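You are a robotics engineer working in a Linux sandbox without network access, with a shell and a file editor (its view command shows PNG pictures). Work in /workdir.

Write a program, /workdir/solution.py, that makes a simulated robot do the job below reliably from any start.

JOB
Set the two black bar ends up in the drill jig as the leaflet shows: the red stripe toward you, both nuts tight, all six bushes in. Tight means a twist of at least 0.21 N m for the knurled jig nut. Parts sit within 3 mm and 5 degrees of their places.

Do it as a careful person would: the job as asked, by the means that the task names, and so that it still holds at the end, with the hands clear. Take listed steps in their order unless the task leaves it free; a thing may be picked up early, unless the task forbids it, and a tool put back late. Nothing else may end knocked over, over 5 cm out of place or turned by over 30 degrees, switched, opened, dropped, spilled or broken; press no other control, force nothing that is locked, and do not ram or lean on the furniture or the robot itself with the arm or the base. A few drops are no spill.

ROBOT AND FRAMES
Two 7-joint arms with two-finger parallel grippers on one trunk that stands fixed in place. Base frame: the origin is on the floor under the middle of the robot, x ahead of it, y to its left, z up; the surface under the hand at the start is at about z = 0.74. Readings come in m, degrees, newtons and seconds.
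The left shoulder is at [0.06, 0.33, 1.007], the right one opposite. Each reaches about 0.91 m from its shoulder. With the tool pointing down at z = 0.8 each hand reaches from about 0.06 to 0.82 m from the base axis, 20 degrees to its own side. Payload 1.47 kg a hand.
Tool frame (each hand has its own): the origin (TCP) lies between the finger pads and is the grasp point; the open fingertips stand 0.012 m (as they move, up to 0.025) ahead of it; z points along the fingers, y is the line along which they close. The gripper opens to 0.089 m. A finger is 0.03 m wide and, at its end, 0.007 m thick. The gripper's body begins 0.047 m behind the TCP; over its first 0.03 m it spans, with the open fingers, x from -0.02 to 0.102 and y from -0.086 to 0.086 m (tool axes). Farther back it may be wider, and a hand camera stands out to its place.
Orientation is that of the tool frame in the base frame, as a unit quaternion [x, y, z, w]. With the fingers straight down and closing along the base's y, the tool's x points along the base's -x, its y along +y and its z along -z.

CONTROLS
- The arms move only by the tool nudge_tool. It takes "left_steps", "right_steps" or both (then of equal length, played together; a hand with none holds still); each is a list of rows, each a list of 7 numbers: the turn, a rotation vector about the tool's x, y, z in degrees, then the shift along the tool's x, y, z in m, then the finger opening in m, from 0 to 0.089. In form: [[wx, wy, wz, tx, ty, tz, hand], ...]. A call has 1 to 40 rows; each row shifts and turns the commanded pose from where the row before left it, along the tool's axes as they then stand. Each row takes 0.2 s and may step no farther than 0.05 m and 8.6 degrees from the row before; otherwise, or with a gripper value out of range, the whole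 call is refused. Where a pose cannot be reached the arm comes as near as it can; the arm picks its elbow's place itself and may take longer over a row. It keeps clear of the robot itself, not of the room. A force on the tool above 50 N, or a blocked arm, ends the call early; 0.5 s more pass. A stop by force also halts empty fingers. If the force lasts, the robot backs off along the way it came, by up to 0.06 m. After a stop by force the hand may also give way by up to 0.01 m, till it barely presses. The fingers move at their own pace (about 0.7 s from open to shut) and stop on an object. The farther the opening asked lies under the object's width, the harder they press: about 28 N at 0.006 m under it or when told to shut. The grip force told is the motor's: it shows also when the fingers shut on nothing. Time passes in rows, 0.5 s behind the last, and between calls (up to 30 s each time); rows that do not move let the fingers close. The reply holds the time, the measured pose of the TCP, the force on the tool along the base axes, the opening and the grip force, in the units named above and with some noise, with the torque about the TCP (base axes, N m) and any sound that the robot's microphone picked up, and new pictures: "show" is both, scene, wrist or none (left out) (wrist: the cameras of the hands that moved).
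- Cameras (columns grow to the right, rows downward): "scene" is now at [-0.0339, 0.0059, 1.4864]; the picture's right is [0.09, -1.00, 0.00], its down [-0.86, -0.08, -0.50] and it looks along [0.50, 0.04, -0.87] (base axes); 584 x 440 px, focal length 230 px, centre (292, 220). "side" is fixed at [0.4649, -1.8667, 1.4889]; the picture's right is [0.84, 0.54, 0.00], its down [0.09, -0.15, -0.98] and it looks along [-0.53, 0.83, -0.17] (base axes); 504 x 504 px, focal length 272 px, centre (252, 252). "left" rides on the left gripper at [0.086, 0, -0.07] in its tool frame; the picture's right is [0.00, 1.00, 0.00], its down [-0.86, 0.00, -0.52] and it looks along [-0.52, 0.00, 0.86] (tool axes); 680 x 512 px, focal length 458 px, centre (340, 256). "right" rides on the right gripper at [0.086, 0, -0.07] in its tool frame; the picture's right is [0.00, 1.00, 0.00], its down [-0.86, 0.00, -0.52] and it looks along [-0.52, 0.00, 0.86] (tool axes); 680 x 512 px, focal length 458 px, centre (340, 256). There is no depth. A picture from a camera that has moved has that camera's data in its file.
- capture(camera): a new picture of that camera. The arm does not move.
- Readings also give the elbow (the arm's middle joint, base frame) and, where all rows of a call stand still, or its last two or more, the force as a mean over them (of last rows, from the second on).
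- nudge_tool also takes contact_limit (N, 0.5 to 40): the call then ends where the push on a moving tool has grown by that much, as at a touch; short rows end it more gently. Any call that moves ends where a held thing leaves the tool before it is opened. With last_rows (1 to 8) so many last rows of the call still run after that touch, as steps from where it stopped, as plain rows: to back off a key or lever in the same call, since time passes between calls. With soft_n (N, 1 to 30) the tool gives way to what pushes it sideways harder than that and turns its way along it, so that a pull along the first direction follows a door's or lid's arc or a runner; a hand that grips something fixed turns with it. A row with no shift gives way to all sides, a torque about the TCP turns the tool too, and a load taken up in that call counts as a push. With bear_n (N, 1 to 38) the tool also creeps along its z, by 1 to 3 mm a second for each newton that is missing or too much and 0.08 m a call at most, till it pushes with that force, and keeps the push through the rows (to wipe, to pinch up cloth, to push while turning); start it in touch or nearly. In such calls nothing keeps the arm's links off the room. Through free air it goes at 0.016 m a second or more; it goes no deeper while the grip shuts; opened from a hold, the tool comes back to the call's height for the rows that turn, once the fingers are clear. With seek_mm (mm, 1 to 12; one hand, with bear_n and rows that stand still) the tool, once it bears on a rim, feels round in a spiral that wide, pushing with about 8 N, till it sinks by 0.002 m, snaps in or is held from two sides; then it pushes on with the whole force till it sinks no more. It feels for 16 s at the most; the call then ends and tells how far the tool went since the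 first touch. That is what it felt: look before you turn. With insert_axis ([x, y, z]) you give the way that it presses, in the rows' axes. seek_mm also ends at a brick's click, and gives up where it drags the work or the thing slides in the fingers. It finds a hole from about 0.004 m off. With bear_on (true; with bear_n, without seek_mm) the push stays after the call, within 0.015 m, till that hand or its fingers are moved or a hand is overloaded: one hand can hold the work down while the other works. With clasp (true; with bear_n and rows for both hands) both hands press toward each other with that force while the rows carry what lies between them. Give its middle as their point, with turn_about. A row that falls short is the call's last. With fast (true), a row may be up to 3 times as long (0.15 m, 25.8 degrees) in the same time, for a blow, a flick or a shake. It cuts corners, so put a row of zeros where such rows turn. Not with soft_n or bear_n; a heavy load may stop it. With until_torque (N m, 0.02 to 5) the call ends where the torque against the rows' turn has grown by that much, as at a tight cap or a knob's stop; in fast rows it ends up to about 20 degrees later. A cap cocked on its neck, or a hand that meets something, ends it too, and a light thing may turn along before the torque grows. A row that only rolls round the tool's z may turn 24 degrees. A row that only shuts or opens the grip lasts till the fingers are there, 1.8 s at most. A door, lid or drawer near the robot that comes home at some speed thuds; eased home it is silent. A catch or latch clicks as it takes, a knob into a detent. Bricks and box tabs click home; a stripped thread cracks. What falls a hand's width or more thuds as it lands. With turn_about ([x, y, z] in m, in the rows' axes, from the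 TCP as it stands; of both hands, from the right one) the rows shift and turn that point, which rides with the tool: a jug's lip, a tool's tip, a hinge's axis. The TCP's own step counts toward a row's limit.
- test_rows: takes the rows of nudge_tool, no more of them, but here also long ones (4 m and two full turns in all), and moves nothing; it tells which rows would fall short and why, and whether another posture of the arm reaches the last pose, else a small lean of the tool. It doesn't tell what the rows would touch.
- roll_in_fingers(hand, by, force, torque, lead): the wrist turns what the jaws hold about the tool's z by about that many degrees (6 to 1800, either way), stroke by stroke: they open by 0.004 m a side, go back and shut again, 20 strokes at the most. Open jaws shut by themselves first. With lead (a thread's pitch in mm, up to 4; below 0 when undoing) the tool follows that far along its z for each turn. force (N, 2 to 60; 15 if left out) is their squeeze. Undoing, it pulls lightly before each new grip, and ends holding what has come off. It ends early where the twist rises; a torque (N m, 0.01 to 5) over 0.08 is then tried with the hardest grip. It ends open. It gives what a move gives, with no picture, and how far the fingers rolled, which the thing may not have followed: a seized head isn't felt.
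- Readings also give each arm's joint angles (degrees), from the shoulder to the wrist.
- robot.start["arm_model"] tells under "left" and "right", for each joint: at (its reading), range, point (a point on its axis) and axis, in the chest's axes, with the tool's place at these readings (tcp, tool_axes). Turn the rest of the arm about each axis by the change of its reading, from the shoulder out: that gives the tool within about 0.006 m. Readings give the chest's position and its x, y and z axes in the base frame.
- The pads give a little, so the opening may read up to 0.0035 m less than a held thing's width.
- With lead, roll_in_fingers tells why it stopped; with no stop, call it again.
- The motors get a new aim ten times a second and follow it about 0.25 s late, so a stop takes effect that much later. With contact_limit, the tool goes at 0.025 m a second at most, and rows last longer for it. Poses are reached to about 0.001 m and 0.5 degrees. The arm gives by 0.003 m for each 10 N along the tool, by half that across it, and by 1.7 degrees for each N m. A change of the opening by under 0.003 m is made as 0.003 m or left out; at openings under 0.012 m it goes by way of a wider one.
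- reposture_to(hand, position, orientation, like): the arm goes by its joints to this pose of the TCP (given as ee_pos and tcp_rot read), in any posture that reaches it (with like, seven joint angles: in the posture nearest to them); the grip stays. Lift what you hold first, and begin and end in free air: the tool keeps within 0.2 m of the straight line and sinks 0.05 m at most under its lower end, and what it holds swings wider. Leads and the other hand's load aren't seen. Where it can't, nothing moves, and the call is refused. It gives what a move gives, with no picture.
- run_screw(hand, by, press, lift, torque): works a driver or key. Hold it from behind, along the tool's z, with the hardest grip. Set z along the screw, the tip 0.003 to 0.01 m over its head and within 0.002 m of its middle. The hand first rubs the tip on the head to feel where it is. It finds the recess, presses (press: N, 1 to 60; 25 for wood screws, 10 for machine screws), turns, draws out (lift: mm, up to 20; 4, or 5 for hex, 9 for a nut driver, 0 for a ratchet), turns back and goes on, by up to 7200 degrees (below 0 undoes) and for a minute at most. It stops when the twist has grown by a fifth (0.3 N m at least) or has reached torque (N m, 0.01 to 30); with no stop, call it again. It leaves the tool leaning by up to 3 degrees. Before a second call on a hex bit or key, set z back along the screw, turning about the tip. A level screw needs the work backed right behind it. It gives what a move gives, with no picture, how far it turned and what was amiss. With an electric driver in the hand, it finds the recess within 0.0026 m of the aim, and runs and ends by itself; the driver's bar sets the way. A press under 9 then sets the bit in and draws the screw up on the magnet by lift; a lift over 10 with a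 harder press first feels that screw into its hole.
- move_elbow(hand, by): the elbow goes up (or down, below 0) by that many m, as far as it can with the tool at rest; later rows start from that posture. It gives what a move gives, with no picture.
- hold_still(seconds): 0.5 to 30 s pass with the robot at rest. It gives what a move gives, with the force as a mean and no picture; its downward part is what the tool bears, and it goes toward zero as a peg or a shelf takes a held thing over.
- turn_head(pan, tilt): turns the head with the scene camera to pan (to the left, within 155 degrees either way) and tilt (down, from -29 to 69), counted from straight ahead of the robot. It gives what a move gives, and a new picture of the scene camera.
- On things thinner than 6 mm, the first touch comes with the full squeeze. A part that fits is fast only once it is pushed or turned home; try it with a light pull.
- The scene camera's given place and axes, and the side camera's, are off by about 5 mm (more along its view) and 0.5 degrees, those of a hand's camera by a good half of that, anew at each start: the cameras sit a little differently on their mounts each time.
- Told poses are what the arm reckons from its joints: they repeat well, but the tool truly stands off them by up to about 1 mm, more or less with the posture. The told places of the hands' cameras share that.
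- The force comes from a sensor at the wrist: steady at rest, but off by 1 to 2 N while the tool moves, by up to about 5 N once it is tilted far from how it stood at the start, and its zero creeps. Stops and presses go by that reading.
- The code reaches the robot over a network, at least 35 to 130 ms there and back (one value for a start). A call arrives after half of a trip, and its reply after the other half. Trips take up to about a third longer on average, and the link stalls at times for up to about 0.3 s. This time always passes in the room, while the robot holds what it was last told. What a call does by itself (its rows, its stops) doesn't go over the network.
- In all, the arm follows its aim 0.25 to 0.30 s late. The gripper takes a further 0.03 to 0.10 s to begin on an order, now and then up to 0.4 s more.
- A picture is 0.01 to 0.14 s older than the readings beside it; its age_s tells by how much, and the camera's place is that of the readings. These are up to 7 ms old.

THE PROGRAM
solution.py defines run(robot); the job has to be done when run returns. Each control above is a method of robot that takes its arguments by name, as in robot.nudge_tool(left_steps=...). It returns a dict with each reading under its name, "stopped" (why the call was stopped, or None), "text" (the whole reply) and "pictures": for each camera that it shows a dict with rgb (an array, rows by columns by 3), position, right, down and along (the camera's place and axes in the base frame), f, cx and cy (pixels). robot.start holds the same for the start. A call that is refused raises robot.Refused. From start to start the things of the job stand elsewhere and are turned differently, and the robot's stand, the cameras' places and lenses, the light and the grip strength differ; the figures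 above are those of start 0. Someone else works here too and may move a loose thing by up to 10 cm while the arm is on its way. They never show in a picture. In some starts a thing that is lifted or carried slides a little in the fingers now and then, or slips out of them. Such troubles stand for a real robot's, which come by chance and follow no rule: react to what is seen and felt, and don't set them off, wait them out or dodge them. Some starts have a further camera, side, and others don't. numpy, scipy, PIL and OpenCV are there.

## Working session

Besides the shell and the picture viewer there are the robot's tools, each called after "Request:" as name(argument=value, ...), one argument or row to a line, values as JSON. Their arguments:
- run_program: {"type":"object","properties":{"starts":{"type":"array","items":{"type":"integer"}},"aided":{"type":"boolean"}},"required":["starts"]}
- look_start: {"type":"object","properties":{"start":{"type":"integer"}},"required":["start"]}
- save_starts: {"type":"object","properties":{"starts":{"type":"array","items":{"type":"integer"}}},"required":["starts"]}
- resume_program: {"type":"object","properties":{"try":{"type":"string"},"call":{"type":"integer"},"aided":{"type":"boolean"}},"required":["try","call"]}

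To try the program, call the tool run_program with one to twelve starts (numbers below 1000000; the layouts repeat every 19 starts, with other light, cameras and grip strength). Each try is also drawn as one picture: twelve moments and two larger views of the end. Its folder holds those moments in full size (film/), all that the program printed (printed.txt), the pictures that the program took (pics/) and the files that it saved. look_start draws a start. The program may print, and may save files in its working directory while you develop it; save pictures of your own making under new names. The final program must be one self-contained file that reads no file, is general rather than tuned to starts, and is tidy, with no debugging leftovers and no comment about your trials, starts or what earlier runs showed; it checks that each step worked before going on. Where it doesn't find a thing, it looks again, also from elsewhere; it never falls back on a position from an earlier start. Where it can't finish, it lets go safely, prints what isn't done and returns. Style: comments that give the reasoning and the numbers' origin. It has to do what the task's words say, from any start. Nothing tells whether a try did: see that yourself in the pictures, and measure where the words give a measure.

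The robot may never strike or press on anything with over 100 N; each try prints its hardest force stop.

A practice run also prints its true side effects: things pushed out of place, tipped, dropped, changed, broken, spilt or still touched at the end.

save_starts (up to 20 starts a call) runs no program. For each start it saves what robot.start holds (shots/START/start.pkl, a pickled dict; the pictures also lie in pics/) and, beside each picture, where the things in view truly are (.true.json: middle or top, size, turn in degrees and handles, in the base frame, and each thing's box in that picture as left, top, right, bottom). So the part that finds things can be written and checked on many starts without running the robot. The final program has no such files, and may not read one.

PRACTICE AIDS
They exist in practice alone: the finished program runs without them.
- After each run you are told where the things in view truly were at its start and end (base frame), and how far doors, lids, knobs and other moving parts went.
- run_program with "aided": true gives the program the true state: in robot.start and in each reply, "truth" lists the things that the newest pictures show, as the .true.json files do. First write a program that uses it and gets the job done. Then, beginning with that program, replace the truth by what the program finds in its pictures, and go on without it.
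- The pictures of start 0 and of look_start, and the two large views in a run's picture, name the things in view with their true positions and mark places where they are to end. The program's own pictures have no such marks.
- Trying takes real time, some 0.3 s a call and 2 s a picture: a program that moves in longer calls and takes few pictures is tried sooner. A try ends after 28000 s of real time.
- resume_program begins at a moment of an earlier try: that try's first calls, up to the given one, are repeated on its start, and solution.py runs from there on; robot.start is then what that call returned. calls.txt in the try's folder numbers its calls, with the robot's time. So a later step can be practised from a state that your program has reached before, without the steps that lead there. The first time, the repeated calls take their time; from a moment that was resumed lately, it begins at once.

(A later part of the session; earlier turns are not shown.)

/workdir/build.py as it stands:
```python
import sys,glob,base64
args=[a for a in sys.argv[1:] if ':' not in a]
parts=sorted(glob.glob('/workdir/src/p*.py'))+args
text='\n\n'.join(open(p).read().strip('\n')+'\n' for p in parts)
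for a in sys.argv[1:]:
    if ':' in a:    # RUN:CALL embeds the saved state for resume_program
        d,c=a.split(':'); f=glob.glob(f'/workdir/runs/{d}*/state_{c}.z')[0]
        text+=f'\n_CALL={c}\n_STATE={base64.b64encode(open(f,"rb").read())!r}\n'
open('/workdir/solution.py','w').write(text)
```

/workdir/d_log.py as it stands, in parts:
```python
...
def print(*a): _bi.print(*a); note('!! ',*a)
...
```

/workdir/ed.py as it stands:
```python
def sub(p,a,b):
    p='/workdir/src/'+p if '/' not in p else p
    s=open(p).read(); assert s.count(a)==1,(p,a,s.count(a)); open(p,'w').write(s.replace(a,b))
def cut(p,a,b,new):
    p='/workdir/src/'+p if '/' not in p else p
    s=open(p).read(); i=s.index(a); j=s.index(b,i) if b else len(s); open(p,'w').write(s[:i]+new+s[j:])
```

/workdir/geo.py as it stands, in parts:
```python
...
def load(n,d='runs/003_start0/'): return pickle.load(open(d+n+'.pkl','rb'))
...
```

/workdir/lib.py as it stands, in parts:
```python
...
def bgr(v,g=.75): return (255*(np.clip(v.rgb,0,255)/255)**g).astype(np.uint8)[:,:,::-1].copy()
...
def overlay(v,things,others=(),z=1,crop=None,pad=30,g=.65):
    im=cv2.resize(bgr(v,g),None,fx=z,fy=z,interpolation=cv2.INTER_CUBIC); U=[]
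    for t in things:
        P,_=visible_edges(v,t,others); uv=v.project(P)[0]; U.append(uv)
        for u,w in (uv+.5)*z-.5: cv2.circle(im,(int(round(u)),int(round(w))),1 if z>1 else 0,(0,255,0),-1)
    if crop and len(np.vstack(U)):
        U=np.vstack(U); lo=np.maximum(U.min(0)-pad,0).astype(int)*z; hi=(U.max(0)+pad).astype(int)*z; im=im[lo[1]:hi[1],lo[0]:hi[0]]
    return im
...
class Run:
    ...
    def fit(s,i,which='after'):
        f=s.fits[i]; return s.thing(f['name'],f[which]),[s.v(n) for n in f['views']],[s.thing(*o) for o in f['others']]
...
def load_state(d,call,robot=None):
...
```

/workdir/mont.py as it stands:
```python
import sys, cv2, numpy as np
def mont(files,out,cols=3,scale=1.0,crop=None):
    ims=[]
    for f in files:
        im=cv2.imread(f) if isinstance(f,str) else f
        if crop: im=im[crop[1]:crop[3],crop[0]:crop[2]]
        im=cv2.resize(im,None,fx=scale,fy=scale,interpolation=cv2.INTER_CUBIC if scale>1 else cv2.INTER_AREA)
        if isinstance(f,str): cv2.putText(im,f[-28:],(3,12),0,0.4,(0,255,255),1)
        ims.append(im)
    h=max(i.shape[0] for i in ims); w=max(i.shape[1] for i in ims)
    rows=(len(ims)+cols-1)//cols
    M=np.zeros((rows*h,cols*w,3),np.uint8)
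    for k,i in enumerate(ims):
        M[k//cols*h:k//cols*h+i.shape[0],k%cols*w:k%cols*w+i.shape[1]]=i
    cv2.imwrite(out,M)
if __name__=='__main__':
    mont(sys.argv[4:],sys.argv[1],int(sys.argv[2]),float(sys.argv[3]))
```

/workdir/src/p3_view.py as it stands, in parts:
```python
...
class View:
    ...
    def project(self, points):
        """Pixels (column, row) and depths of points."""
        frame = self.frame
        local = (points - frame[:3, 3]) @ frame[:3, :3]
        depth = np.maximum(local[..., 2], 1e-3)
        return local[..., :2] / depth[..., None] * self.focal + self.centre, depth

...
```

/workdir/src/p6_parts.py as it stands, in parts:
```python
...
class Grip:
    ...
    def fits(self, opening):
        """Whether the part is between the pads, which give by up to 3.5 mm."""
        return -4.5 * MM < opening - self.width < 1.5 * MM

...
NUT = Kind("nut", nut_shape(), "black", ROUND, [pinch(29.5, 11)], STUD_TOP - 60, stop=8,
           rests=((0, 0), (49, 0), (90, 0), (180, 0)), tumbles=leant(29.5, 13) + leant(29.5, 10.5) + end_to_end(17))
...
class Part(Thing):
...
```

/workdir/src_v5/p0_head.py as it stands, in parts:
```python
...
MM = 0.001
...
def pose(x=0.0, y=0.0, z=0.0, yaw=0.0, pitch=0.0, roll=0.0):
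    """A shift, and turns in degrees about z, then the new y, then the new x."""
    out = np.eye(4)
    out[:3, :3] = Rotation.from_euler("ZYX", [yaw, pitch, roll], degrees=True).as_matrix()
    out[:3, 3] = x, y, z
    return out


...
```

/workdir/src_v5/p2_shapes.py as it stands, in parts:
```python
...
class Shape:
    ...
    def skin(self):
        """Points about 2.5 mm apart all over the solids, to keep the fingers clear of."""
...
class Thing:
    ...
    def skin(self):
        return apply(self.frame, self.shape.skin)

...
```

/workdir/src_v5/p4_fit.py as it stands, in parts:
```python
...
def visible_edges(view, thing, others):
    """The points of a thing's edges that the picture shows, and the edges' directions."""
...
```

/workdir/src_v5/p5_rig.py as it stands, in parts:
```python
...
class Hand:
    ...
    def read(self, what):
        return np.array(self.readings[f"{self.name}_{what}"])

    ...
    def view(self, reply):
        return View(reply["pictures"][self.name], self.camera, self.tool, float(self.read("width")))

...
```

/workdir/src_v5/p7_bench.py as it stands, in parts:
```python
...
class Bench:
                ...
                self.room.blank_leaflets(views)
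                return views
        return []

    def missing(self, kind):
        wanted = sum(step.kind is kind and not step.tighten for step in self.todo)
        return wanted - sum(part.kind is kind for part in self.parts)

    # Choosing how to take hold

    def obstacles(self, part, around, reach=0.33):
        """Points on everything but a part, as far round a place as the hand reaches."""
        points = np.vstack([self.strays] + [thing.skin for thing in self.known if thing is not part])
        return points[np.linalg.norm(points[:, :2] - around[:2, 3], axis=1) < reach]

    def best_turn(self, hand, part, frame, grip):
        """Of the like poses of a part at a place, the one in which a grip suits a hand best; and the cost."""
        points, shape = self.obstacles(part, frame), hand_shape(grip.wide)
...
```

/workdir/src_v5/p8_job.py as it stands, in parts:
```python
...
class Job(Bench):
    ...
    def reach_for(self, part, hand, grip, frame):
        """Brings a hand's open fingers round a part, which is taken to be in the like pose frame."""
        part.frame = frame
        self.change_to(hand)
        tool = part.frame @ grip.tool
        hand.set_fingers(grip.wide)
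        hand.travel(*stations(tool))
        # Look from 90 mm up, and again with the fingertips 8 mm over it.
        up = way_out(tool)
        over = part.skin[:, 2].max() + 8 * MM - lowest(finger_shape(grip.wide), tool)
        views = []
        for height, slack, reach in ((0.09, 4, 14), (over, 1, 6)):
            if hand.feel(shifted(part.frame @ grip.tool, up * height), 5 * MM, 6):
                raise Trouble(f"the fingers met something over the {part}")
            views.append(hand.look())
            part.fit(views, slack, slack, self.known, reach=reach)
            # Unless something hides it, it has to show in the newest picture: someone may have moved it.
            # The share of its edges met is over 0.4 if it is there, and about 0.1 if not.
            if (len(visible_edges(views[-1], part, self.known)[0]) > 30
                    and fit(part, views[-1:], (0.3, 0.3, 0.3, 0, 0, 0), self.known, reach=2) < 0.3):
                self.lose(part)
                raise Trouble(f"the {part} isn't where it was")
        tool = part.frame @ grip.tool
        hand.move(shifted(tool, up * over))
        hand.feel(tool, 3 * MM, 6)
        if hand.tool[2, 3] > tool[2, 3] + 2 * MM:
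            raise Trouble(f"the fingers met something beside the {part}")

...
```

```bash
cd /workdir && for i in 46 47 48 49 50 51 52 53 54 55 56 57; do echo -n "$i: torque-stops $(grep -c 'rose to the torque' runs/018_start$i/log.txt) stuck $(grep -c STUCK runs/018_start$i/log.txt) refused $(grep -c REFUSED runs/018_start$i/log.txt) otherstops $(grep STOP runs/018_start$i/log.txt | grep -v -c -e TOUCH -e 'rose to') maxF "; python3 - <<EOF
import re,numpy as np
L=open('runs/018_start$i/log.txt').read()
F=[np.linalg.norm([float(x) for x in m.split()]) for m in re.findall(r' F \[([^\]]*)\]',L)]
S=[[float(x) for x in (a+' '+b).split()] for a,b in re.findall(r'seen ([\d.]+) \[([^\]]*)\]',L)]
S=np.array(S); print('%.0f'%max(F),'min share',S[:,0].min(),'z',S[:,3].round(0).astype(int).tolist())
EOF
done; grep -n -e '^==' -e '!!' -e puzzled -e stock -e 'reach_for nut' runs/018_start57/log.txt | sed -n '/put in the right nut/,/tighten the left/p' | cut -c1-220; ls runs/018_start57
```

```text
46: torque-stops 3 stuck 1 refused 0 otherstops 1 maxF 10 min share 0.68 z [1, 1, 0, -1, 1, 1, 1, 1, 0, 1, 1, 7, 8, 0, 0, 0, 0, 0, 0, 0, 0, 0]
47: torque-stops 3 stuck 0 refused 0 otherstops 3 maxF 11 min share 0.64 z [1, 1, 0, 0, 1, 1, 1, 1, 0, 1, 1, 7, 8, 0, 0, 0, 0, 0, -1, 0, -1, -1]
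48: torque-stops 3 stuck 0 refused 1 otherstops 1 maxF 10 min share 0.67 z [1, 0, 0, -1, 0, 1, 1, 0, 0, 1, 1, 7, 8, 0, 0, 0, 0, 0, 0, 0, 0, 0]
49: torque-stops 3 stuck 0 refused 0 otherstops 0 maxF 10 min share 0.65 z [1, 1, 0, 0, 1, 1, 0, 1, 0, 1, 0, 7, 7, 0, 0, 0, 0, 0, 0, 0, 0, 0]
50: torque-stops 3 stuck 0 refused 0 otherstops 0 maxF 11 min share 0.63 z [1, 1, 0, 0, 1, 0, 1, 1, 0, 1, 1, 7, 7, 1, 0, 0, 0, 0, 0, -1, -1, 0]
51: torque-stops 3 stuck 4 refused 0 otherstops 0 maxF 14 min share 0.72 z [0, 0, 0, 0, 1, 0, 1, 1, 0, 1, 1, 7, 7, 0, 0, 0, 0, 0, 0, 0, 0, 0]
52: torque-stops 3 stuck 0 refused 0 otherstops 2 maxF 9 min share 0.54 z [1, 0, 0, 0, -1, 1, 1, 0, 1, 0, 0, 7, 7, 0, 0, -1, 0, 0, -1, -1, -1, 0]
53: torque-stops 3 stuck 0 refused 0 otherstops 0 maxF 10 min share 0.62 z [1, 1, 0, 0, 0, 0, 1, 0, 0, 1, 1, 7, 8, 0, 0, 0, 1, 0, 0, 0, 0, 0]
54: torque-stops 3 stuck 0 refused 0 otherstops 0 maxF 9 min share 0.65 z [1, 1, 0, 0, 1, 1, 1, 0, 0, 0, 1, 7, 7, 0, 0, 0, 0, 0, -1, 0, 0, 0]
55: torque-stops 3 stuck 2 refused 0 otherstops 0 maxF 11 min share 0.53 z [1, 1, 0, 0, 0, 0, 1, 1, 0, 1, 0, 7, 7, 0, 0, 0, 0, 0, -1, -1, 0, 0]
56: torque-stops 3 stuck 0 refused 0 otherstops 0 maxF 10 min share 0.62 z [1, 1, -1, 0, 0, 1, 1, 0, 0, 0, 1, 7, 7, 0, 0, 0, 0, 0, -1, -1, -1, 0]
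57: torque-stops 3 stuck 1 refused 1 otherstops 1 maxF 10 min share 0.52 z [1, 1, 0, 0, 1, 0, 1, 0, 0, 1, 1, 8, 7, 0, 0, 0, 0, 0, -1, 0, 0, 0]
694:== carry_out put in the right nut
696:== reach_for nut[ 335.6 -191.2  740.1]
701:  f554 reach_for nut v[90] share 0.87 moved [ 0.59  1.   -0.19  0.   -0.   -0.  ]
702:  f555 reach_for nut v[90] share 0.88 moved [ 0.02  0.   -0.06 -0.   -0.    0.  ]
705:  f556 reach_for nut v[90, 91] share 0.51 moved [-0.04  0.03 -0.01  0.    0.    0.  ]
706:  f557 reach_for nut v[91] share 0.17 moved [-0.03  0.27  0.03 -0.   -0.    0.  ]
707:!!  Trying to put in the right nut: the nut isn't where it was.
708:== free_hand
711:== survey
722:   stock [('nut', [336, -191, 740])]
723:== reach_for nut[ 335.9 -191.2  740.1]
728:  f563 reach_for nut v[96] share 0.86 moved [-0.15  0.87 -0.16  0.   -0.   -0.  ]
729:  f564 reach_for nut v[96] share 0.85 moved [ 0.02 -0.   -0.05 -0.   -0.    0.  ]
732:  f565 reach_for nut v[96, 97] share 0.52 moved [ 0.02  0.13 -0.37 -0.   -0.    0.  ]
733:  f566 reach_for nut v[97] share 0.17 moved [-0.03 -0.09 -0.01 -0.   -0.    0.  ]
734:!!  Trying to put in the right nut: the nut isn't where it was.
735:== free_hand
738:== survey
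764:   puzzled nut 0.71 [ 336. -190.  750.] [0.01 0.   1.  ]
765:   stock [('nut', [336, -190, 741])]
766:== reach_for nut[ 336.  -190.3  740.6]
771:  f680 reach_for nut v[109] share 0.87 moved [ 0.    0.12 -0.69 -0.01  0.09  0.02]
772:  f681 reach_for nut v[109] share 0.87 moved [ 0.03 -0.   -0.07  0.    0.   -0.  ]
775:  f682 reach_for nut v[109, 110] share 0.54 moved [-0.02  0.13 -0.34 -0.08  0.09  0.  ]
776:  f683 reach_for nut v[110] share 0.23 moved [ 0.01 -0.01 -0.01  0.    0.    0.  ]
777:!!  Trying to put in the right nut: the nut isn't where it was.
778:== free_hand
781:== survey
809:   puzzled nut 0.73 [ 336. -191.  750.] [0.01 0.   1.  ]
810:   stock [('nut', [336, -190, 740])]
811:== reach_for nut[ 335.8 -190.4  740.1]
816:  f797 reach_for nut v[123] share 0.86 moved [ 0.29  0.34 -0.47  0.12 -0.21 -0.05]
817:  f798 reach_for nut v[123] share 0.87 moved [ 0.02  0.   -0.05 -0.   -0.   -0.  ]
820:  f799 reach_for nut v[123, 124] share 0.58 moved [ 0.    0.1  -0.36 -0.12 -0.14 -0.  ]
821:  f800 reach_for nut v[124] share 0.32 moved [ 0.01  0.08 -0.02 -0.    0.   -0.  ]
827:== insert
860:== carry_out tighten the left nut
calls.txt
film
film.png
fits.pkl
log.txt
pics
printed.txt
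solution.py
state_107.z
state_205.z
state_253.z
state_275.z
state_297.z
state_324.z
state_346.z
state_368.z
state_393.z
state_40.z
state_497.z
state_512.z
state_527.z
state_540.z
state_561.z
state_596.z
state_617.z
state_62.z
state_638.z
state_659.z
state_84.z
views.pkl
```

View /workdir/runs/018_start57/film.png

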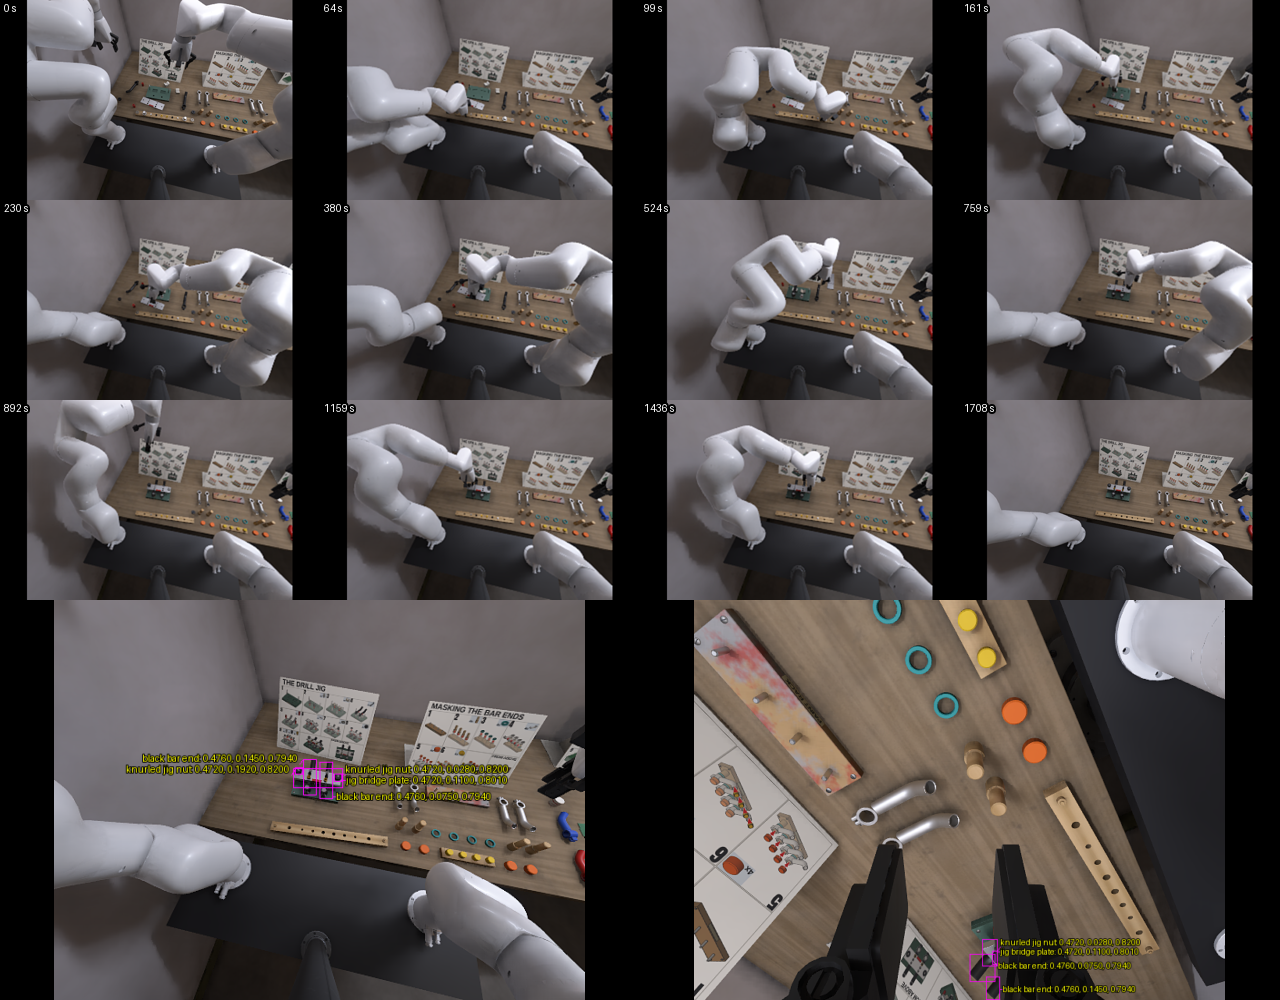

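```bash
cd /workdir && export OPENBLAS_NUM_THREADS=1 && python3 - <<'EOF'
from lib import *
r=Run('018_start57')
ims=[]
for i in (555,557,683,800):
    t,V,O=r.fit(i); v=V[-1]; c=v.project(t.skin.mean(0))[0].astype(int)
    for im in (cv2.resize(bgr(v,1),None,fx=2,fy=2),overlay(v,[t],O,2,g=.5)):
        ims.append(cv2.copyMakeBorder(im,300,300,300,300,0)[300+2*c[1]-170:300+2*c[1]+170,300+2*c[0]-170:300+2*c[0]+170])
cv2.imwrite('v/a.png',np.vstack([np.hstack(ims[0::2]),np.hstack(ims[1::2])]))
# shares of the presence test in all runs
import collections
S=collections.defaultdict(list)
for d in sorted(glob.glob('runs/018_*')):
    for f in pickle.load(open(d+'/fits.pkl','rb')):
        if f['who']=='reach_for' and f['k'].get('reach')==2: S[f['name']].append((round(float(f['share']),2),d[-2:],f['views'][0]))
for k,v in S.items(): print(k,sorted(v)[:9])
EOF
```

```text
spigot [(0.7, '55', 15), (0.72, '47', 14), (0.72, '52', 19), (0.72, '56', 15), (0.74, '55', 11), (0.75, '49', 15), (0.75, '52', 15), (0.75, '57', 14), (0.76, '50', 15)]
saddle [(0.1, '49', 19), (0.78, '56', 19), (0.79, '51', 24), (0.79, '55', 23), (0.8, '50', 23), (0.8, '52', 23), (0.82, '46', 19), (0.82, '52', 27), (0.82, '55', 26)]
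bar end [(0.02, '57', 52), (0.27, '46', 51), (0.5, '46', 45), (0.53, '46', 44), (0.59, '52', 48), (0.59, '52', 52), (0.59, '55', 37), (0.63, '47', 45), (0.64, '49', 41)]
sleeve [(0.68, '52', 55), (0.72, '56', 37), (0.73, '55', 44), (0.74, '54', 38), (0.75, '47', 52), (0.75, '56', 38), (0.75, '56', 41), (0.76, '49', 48), (0.76, '52', 56)]
bridge plate [(0.12, '54', 43), (0.8, '57', 31), (0.81, '57', 45), (0.84, '54', 49), (0.85, '50', 46), (0.88, '57', 74), (0.89, '48', 43), (0.89, '53', 46), (0.91, '48', 53)]
washer [(0.66, '52', 83), (0.72, '51', 56), (0.73, '50', 55), (0.75, '55', 57), (0.76, '51', 59), (0.78, '51', 55), (0.79, '55', 53), (0.8, '49', 61), (0.8, '52', 82)]
nut [(0.17, '57', 91), (0.17, '57', 97), (0.23, '57', 110), (0.32, '57', 124), (0.56, '52', 95), (0.59, '55', 66), (0.59, '57', 87), (0.62, '55', 75), (0.63, '52', 98)]
small bush [(0.42, '51', 85), (0.63, '51', 84), (0.68, '54', 82), (0.68, '54', 86), (0.69, '52', 103), (0.72, '52', 107), (0.74, '56', 79), (0.78, '48', 86), (0.78, '54', 87)]
middle bush [(0.64, '55', 93), (0.66, '57', 146), (0.68, '46', 118), (0.68, '56', 88), (0.72, '52', 116), (0.72, '55', 89), (0.73, '50', 84), (0.73, '52', 112), (0.73, '57', 150)]
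large bush [(0.27, '47', 116), (0.48, '47', 115), (0.64, '47', 133), (0.66, '47', 132), (0.66, '55', 96), (0.73, '51', 99), (0.74, '52', 119), (0.76, '54', 102), (0.77, '56', 95)]
```

View /workdir/v/a.png

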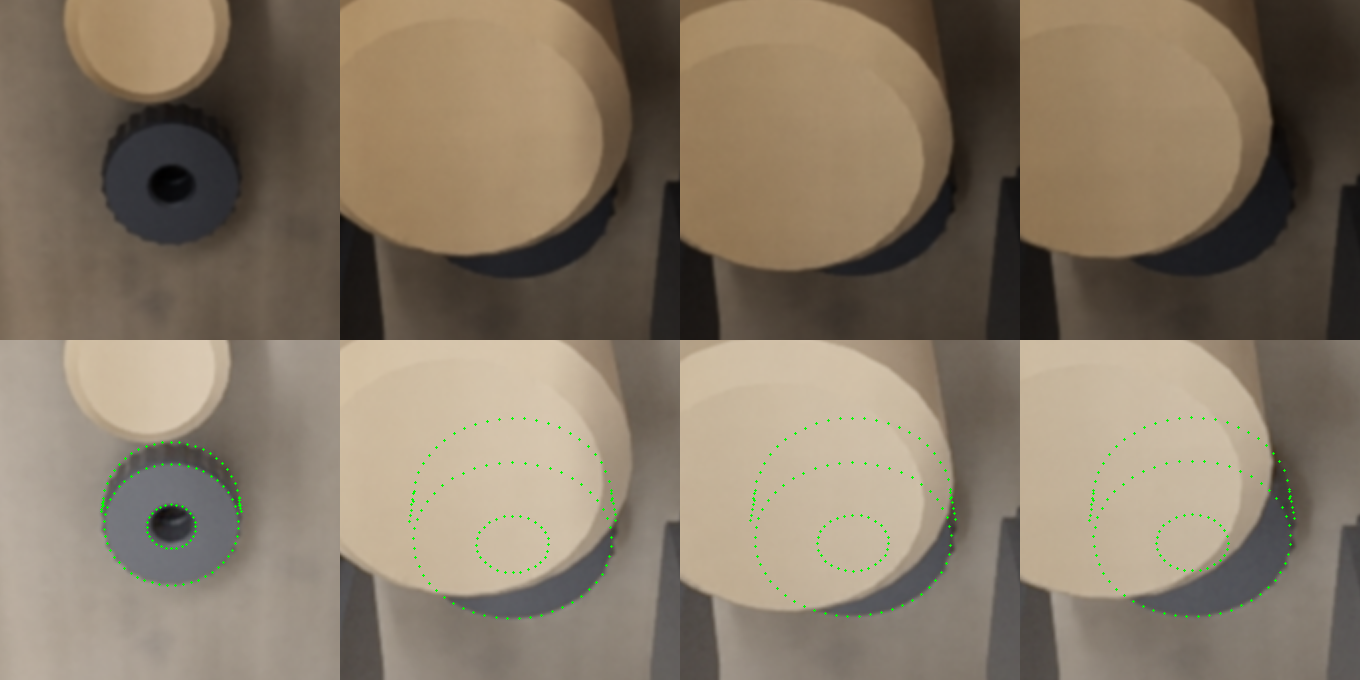

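```bash
cd /workdir && export OPENBLAS_NUM_THREADS=1 && grep -n -e '^==' -e '!!' -e puzzled -e stock -e ' reach_for ' -e 'see_hold' runs/018_start46/log.txt | sed -n '/put in the right bar/,/left sleeve/p' | cut -c1-200;  grep -n -e '^==' -e '!!' -e puzzled -e stock -e ' reach_for ' -e 'see_hold' runs/018_start47/log.txt | sed -n '/put in the left large/,/right large/p' | cut -c1-200; python3 - <<'EOF'
from lib import *
rows=[]
for run,vs,h in (('018_start46',(44,45,50,51),170),('018_start47',(115,116,132,133),70)):
    r=Run(run); ims=[]
    for n in vs:
        i=[k for k,f in enumerate(r.fits) if f['who']=='reach_for' and f['views']==[n]]
        if not i: ims.append(np.zeros((340,340,3),np.uint8)); continue
        t,V,O=r.fit(i[-1]); v=V[-1]; c=np.clip(v.project(t.skin.mean(0))[0].astype(int),0,500)
        im=overlay(v,[t],O,2,g=.6); ims.append(cv2.resize(cv2.copyMakeBorder(im,600,600,600,600,0)[600+2*c[1]-2*h:600+2*c[1]+2*h,600+2*c[0]-2*h:600+2*c[0]+2*h],(340,340),interpolation=cv2.INTER_AREA))
    rows.append(np.hstack(ims))
cv2.imwrite('v/a.png',np.vstack(rows))
EOF
```

```text
236:== carry_out put in the right bar end
238:== reach_for bar end[485.9 -80.  740.5]
243:  f91 reach_for bar end v[31] share 0.83 moved [ 0.3  -0.07  0.64  0.   -0.    0.06]
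244:  f92 reach_for bar end v[31] share 0.81 moved [ 0.08 -0.    0.17  0.    0.   -0.  ]
247:  f93 reach_for bar end v[31, 32] share 0.84 moved [ 0.36  0.03  0.63  0.    0.   -0.  ]
248:  f94 reach_for bar end v[32] share 0.81 moved [-0.02  0.09  0.09  0.    0.   -0.  ]
254:!!  Trying to put in the right bar end: the bar end has left the fingers.
255:== free_hand
258:== survey
278:   puzzled bar end 0.59 [533. -68. 754.] [-0.06 -1.    0.08]
279:   stock [('bridge plate', [430, 196, 740]), ('sleeve', [415, -26, 740]), ('sleeve', [549, 388, 740]), ('nut', [566, -19, 740]), ('nut', [572, 286, 740]), ('bar end', [478, -71, 756], [-0.06, -1.0
280:== move_aside bar end[477.9 -70.6 756.4]
281:== reach_for bar end[477.9 -70.6 756.4]
286:  f210 reach_for bar end v[41] share 0.90 moved [-0.24  0.36 -0.2   0.51  1.2   0.14]
287:  f211 reach_for bar end v[41] share 0.90 moved [-0.    0.01  0.    0.   -0.    0.  ]
290:  f212 reach_for bar end v[41, 42] share 0.76 moved [ 0.07 -0.02  0.31  0.14 -0.2   0.03]
291:  f213 reach_for bar end v[42] share 0.81 moved [-0.02 -0.21  0.04  0.    0.    0.  ]
297:== put_down
326:== move_aside bar end[640.  420.  756.3]
327:== reach_for bar end[640.  420.  756.3]
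332:  f234 reach_for bar end v[44] share 0.54 moved [-1.87 -0.11 -0.17 -0.    0.   -1.03]
333:  f235 reach_for bar end v[44] share 0.53 moved [ 0.01  0.08  0.01  0.   -0.   -0.  ]
336:  f236 reach_for bar end v[44, 45] share 0.50 moved [ 0.04  0.13 -0.12 -0.    0.    0.01]
337:  f237 reach_for bar end v[45] share 0.50 moved [ 0.05 -0.05 -0.05  0.    0.   -0.  ]
343:== put_down
373:== reach_for bar end[ 700.  -100.   740.5]
388:  f259 reach_for bar end v[51] share 0.28 moved [ 3.11 -1.42  0.55 -0.    0.   -0.11]
389:  f260 reach_for bar end v[51] share 0.27 moved [-0.06  0.    0.11 -0.   -0.    0.  ]
390:!!  Trying to put in the right bar end: the bar end isn't where it was.
391:== free_hand
394:== survey
423:   puzzled bar end 0.62 [ 647. -108.  756.] [-0.03 -0.01  1.  ]
424:   stock [('bridge plate', [429, 196, 740]), ('sleeve', [549, 388, 740]), ('sleeve', [415, -26, 740]), ('nut', [566, -19, 740]), ('nut', [572, 286, 740]), ('bar end', [700, -113, 741])]
425:== reach_for bar end[ 700.1 -113.1  741.2]
430:  f376 reach_for bar end v[63] share 0.79 moved [ 0.3  -0.28  0.62  0.06 -0.43 -0.03]
431:  f377 reach_for bar end v[63] share 0.79 moved [-0.03 -0.    0.03 -0.    0.    0.  ]
434:  f378 reach_for bar end v[63, 64] share 0.79 moved [ 0.3  -0.14  0.4  -0.33 -0.07  0.02]
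435:  f379 reach_for bar end v[64] share 0.78 moved [-0.04  0.02  0.01  0.   -0.    0.  ]
441:== insert
484:== carry_out put in the left sleeve
852:== carry_out put in the left large bush
854:== reach_for large bush[296.4 100.9 751.4]
859:  f487 reach_for large bush v[102] share 0.80 moved [-0.05 -0.34  0.02 -0.   -0.   -0.  ]
860:  f488 reach_for large bush v[102] share 0.81 moved [-0.    0.    0.01  0.    0.   -0.  ]
863:  f489 reach_for large bush v[102, 103] share 0.81 moved [-0.07  0.09 -0.02  0.   -0.    0.  ]
864:  f490 reach_for large bush v[103] share 0.89 moved [ 0.01 -0.05  0.02 -0.   -0.    0.  ]
870:!!  Trying to put in the left large bush: the large bush has left the fingers.
871:== free_hand
874:== survey
894:   puzzled large bush 0.78 [436. 136. 748.] [ 1. -0. -0.]
895:   stock [('large bush', [436, 149, 748], [1.0, -0.0, -0.0])]
896:== move_aside large bush[436.4 148.7 748.4]
897:== reach_for large bush[436.4 148.7 748.4]
902:  f584 reach_for large bush v[112] share 0.73 moved [-0.13 -0.15  0.01  0.02 -0.    0.19]
905:  f585 reach_for large bush v[112, 113] share 0.79 moved [-0.04 -0.13 -0.01 -0.01  0.    0.17]
911:== put_down
940:== move_aside large bush[380. 120. 748.]
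941:== reach_for large bush[380. 120. 748.]
946:  f606 reach_for large bush v[115] share 0.44 moved [ 1.15  0.48 -0.03  0.   -0.   -5.8 ]
947:  f607 reach_for large bush v[115] share 0.48 moved [ 0.01 -0.03 -0.02  0.   -0.   -0.  ]
950:  f608 reach_for large bush v[115, 116] share 0.37 moved [-0.12  0.12 -0.    0.   -0.   -0.04]
951:  f609 reach_for large bush v[116] share 0.27 moved [ 0.01 -0.01 -0.03 -0.   -0.    0.  ]
952:!!  Trying to put in the left large bush: the large bush isn't where it was.
953:== free_hand
956:== survey
982:   puzzled large bush 0.82 [388. 133. 748.] [1.   0.   0.02]
992:   puzzled large bush 0.66 [298.  61. 764.] [ 0.01 -0.    1.  ]
993:   stock [('large bush', [388, 120, 748], [1.0, 0.0, 0.02]), ('large bush', [298, 61, 752])]
994:== move_aside large bush[388.4 119.9 748.3]
995:== reach_for large bush[388.4 119.9 748.3]
1000:  f791 reach_for large bush v[132] share 0.64 moved [-0.43  0.44 -0.29 -0.88 -0.01  1.25]
1001:  f792 reach_for large bush v[132] share 0.66 moved [ 0.04 -0.    0.   -0.    0.    0.  ]
1004:  f793 reach_for large bush v[132, 133] share 0.66 moved [ 0.09 -0.11 -0.24  0.09  0.   -0.38]
1005:  f794 reach_for large bush v[133] share 0.64 moved [ 0.02 -0.04 -0.03  0.   -0.    0.  ]
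1011:== put_down
1013:!!  Trying to put in the left large bush: the large bush has left the fingers.
1014:== free_hand
1017:== survey
1045:   puzzled large bush 0.81 [403. 227. 748.] [1.   0.   0.01]
1046:   stock [('large bush', [406, 239, 748], [1.0, 0.0, 0.01])]
1047:== move_aside large bush[405.8 239.  748.1]
1048:== reach_for large bush[405.8 239.  748.1]
1053:  f886 reach_for large bush v[146] share 0.80 moved [-0.16 -0.23  0.22 -0.34  0.07  0.46]
1054:  f887 reach_for large bush v[146] share 0.79 moved [-0.02  0.   -0.01  0.   -0.    0.  ]
1057:  f888 reach_for large bush v[146, 147] share 0.84 moved [ 0.06 -0.45 -1.06 -0.5   0.09 -0.2 ]
1058:  f889 reach_for large bush v[147] share 0.85 moved [ 0.03  0.03 -0.04 -0.   -0.   -0.  ]
1064:== put_down
1074:== move_aside large bush[380. 120. 748.]
1075:== reach_for large bush[380. 120. 748.]
1080:  f891 reach_for large bush v[149] share 0.81 moved [ 0.79 -0.07 -0.05  0.    0.    0.08]
1081:  f892 reach_for large bush v[149] share 0.80 moved [ 0.02 -0.   -0.   -0.   -0.    0.  ]
1084:  f893 reach_for large bush v[149, 150] share 0.75 moved [ 0.07  0.2  -0.55 -0.   -0.   -0.26]
1085:  f894 reach_for large bush v[150] share 0.81 moved [ 0.03 -0.06  0.08  0.    0.   -0.  ]
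1091:== put_down
1102:== reach_for large bush[380. 120. 740.]
1107:  f896 reach_for large bush v[152] share 0.87 moved [ 0.21 -1.41  0.07 -0.   -0.   -0.  ]
1108:  f897 reach_for large bush v[152] share 0.87 moved [-0.01 -0.01  0.02 -0.    0.   -0.  ]
1111:  f898 reach_for large bush v[152, 153] share 0.90 moved [-0.14 -0.07 -0.22  0.   -0.   -0.  ]
1112:  f899 reach_for large bush v[153] share 0.91 moved [-0.1  -0.02  0.05 -0.   -0.   -0.  ]
1118:== insert bridge plate[521.7 111.3 795.5]
1141:== carry_out put in the right large bush
```

View /workdir/v/a.png

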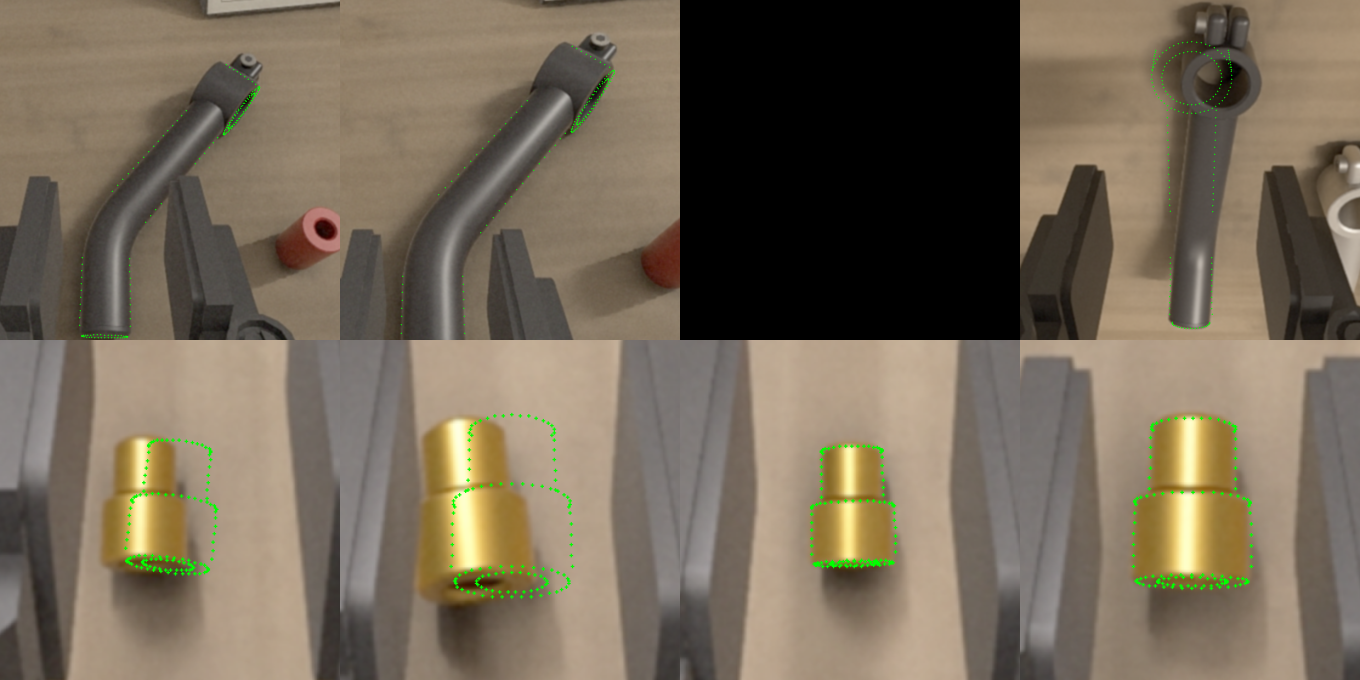

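```bash
cd /workdir && export OPENBLAS_NUM_THREADS=1 && sed -n 1006,1013p runs/018_start47/log.txt | cut -c1-260; grep -h -B1 -A1 REFUSED runs/018_start{48,57}/log.txt | cut -c1-260; for i in 46 51 55 57; do echo $i; grep -e STUCK -e '== carry_out' -e '   home' runs/018_start$i/log.txt | grep -B1 -A1 STUCK | cut -c1-100; done
python3 - <<'EOF'
from ed import *
sub('p8_job.py','''            if (len(visible_edges(views[-1], part, self.known)[0]) > 30
                    and fit(part, views[-1:], (0.3, 0.3, 0.3, 0, 0, 0), self.known, reach=2) < 0.3):
''','''            if (self.in_sight(part, views[-1])
                    and fit(part, views[-1:], (0.3, 0.3, 0.3, 0, 0, 0), self.known, reach=2) < 0.3):
''')
sub('p7_bench.py','''    # Choosing how to take hold
''','''    def in_sight(self, part, view):
        """Whether a picture should show enough of a part's edges to judge by, and strays hide few of them."""
        points = visible_edges(view, part, self.known)[0]
        sights = np.linspace(points, view.eye, 60)
        hidden = cKDTree(self.strays).query(sights, distance_upper_bound=3 * MM)[0].min(0) < 1
        return len(points) > 30 and hidden.mean() < 0.4

    # Choosing how to take hold
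''')
EOF
python3 - <<'EOF'
from lib import *
for d in sorted(glob.glob('runs/018_*')):
    r=Run(d); call=min(int(f.split('_')[-1][:-2]) for f in glob.glob(d+'/state_*.z')); job=load_state(d[5:],call); out=[]
    for i,f in enumerate(r.fits):
        if f['who']=='reach_for' and f['k'].get('reach')==2:
            t,V,O=r.fit(i,'before'); P=visible_edges(V[0],t,O)[0]
            h=(cKDTree(job.strays).query(np.linspace(P,V[0].eye,60),distance_upper_bound=3*MM)[0].min(0)<1).mean()
            if h>.05: out.append((f['name'],f['views'][0],round(h,2),round(f['share'],2)))
    print(d,len(job.strays),*['%s v%d hid %.2f share %.2f;'%o for o in out])
job.strays=np.zeros((0,3)); print(job.in_sight(t,V[0]), job.in_sight(Part(NUT,pose(3,3,3)),V[0]))
EOF
```

```text
   c596 l nudge1  t1477 [387.1 151.2 790.7] F [ 1.  -0.4  1.7] w22.8 q3 3  
   c597 l nudge8 {'contact_limit': 6} t1479 [387.3 151.2 766.9] F [ 0.5 -0.3  1.3] w22.8 q3 3  
   c598 l nudge2  t1480 [387.3 151.1 766.9] F [ 0.7 -0.3  1.4] w16.0 q3 3  
   c599 l nudge5  t1482 [386.9 151.  784.5] F [ 0.9 -0.4  1.2] w16.0 q3 3  
   c600 l nudge6  t1484 [387.1 152.1 911. ] F [ 0.7 -0.4  1.2] w16.0 q3 2  
== put_down
   c601 l repos  t1485 [383.  148.4 908.8] F [-0.1 -0.4  2.3] w9.1 q3 4 STOP stopped (left hand): the held thing left the tool; the commanded pose is now the measured one {'heard': 'thud', 'stopped (left hand)': 'the held thing left the tool; the commanded pos
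!!  Trying to put in the left large bush: the large bush has left the fingers.
   c528 l nudge3  t1297 [494.3  72.5 910.6] F [-0.5  0.1  0.3] w23.0 q3 2  
   REFUSED reposture_to it found no way there; nothing moved
   c529 l repos  t1300 [ 379.5  170.1 1049.4] F [-0.1  0.1  0.6] w23.0 q3 0  
--
   c180 l nudge2  t405 [ 419.9  299.7 1500.1] F [-0.3 -0.4  0. ] w39.2 q3 20  
   REFUSED reposture_to it found no way there; nothing moved
   c181 l repos  t407 [ 379.5  170.2 1049.9] F [0.  0.  0.1] w39.2 q3 1  
46
== carry_out put in the right saddle
   STUCK 3.07 [-0.6  0.3  1.5]
   home -0.16 [-0.8  2.2  6.9]
51
== carry_out put in the left saddle
   STUCK 7.45 [-1.6  0.6  7.6]
   home -0.11 [-4.1  1.7  8.1]
--
== carry_out put in the right small bush
   STUCK 5.58 [-1.3  0.9 13.8]
   STUCK 2.81 [-2.6  1.5 10.1]
   STUCK 8.49 [-2.5  1.4  5.3]
   home 2.03 [-3.  -0.3  8.8]
55
== carry_out put in the right nut
   STUCK 8.52 [-1.9  1.6  5.6]
   STUCK 8.08 [-1.7  1.8  5.6]
   home -0.84 [-0.8  2.7  5.6]
57
== carry_out put in the right small bush
   STUCK 9.76 [-0.2 -0.1  5.4]
   home 0.43 [-3.4  1.9  7.4]
runs/018_start46 49790
runs/018_start47 47661
runs/018_start48 39447
runs/018_start49 30408
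runs/018_start50 53253
runs/018_start51 36799
runs/018_start52 36437
runs/018_start53 30452
runs/018_start54 32228
runs/018_start55 52124
runs/018_start56 49288
runs/018_start57 37527 nut v90 hid 0.21 share 0.88; nut v91 hid 1.00 share 0.17; nut v96 hid 0.22 share 0.85; nut v97 hid 1.00 share 0.17; nut v109 hid 0.24 share 0.87; nut v110 hid 1.00 share 0.23; nut v123 hid 0.22 share 0.87; nut v124 hid 0.88 share 0.32;
True False
```

```bash
cd /workdir && python3 - <<'EOF'
from ed import *
sub('p8_job.py',"is over 0.4 if it is there, and about 0.1 if not.","is over 0.4 if it is there, and 0.1 to 0.3 if not.")
EOF
python3 build.py && rm -rf src_v6 && cp -r src src_v6 && cp solution.py final_v6.py && python3 -c "import solution" && rm -rf __pycache__ && wc -l solution.py && awk 'length>120{print FNR": "length}' solution.py; grep -n -i -E 'note\(|pickle|open\(|truth|debug|trial|earlier|start [0-9]|print\(' solution.py
```

```text
1806 solution.py
1508:                print(f"Trying to {step}: {trouble}.")
1802:        print(f"Giving up, since {trouble}.  Not done: {'; '.join(map(str, job.todo))}.")
```

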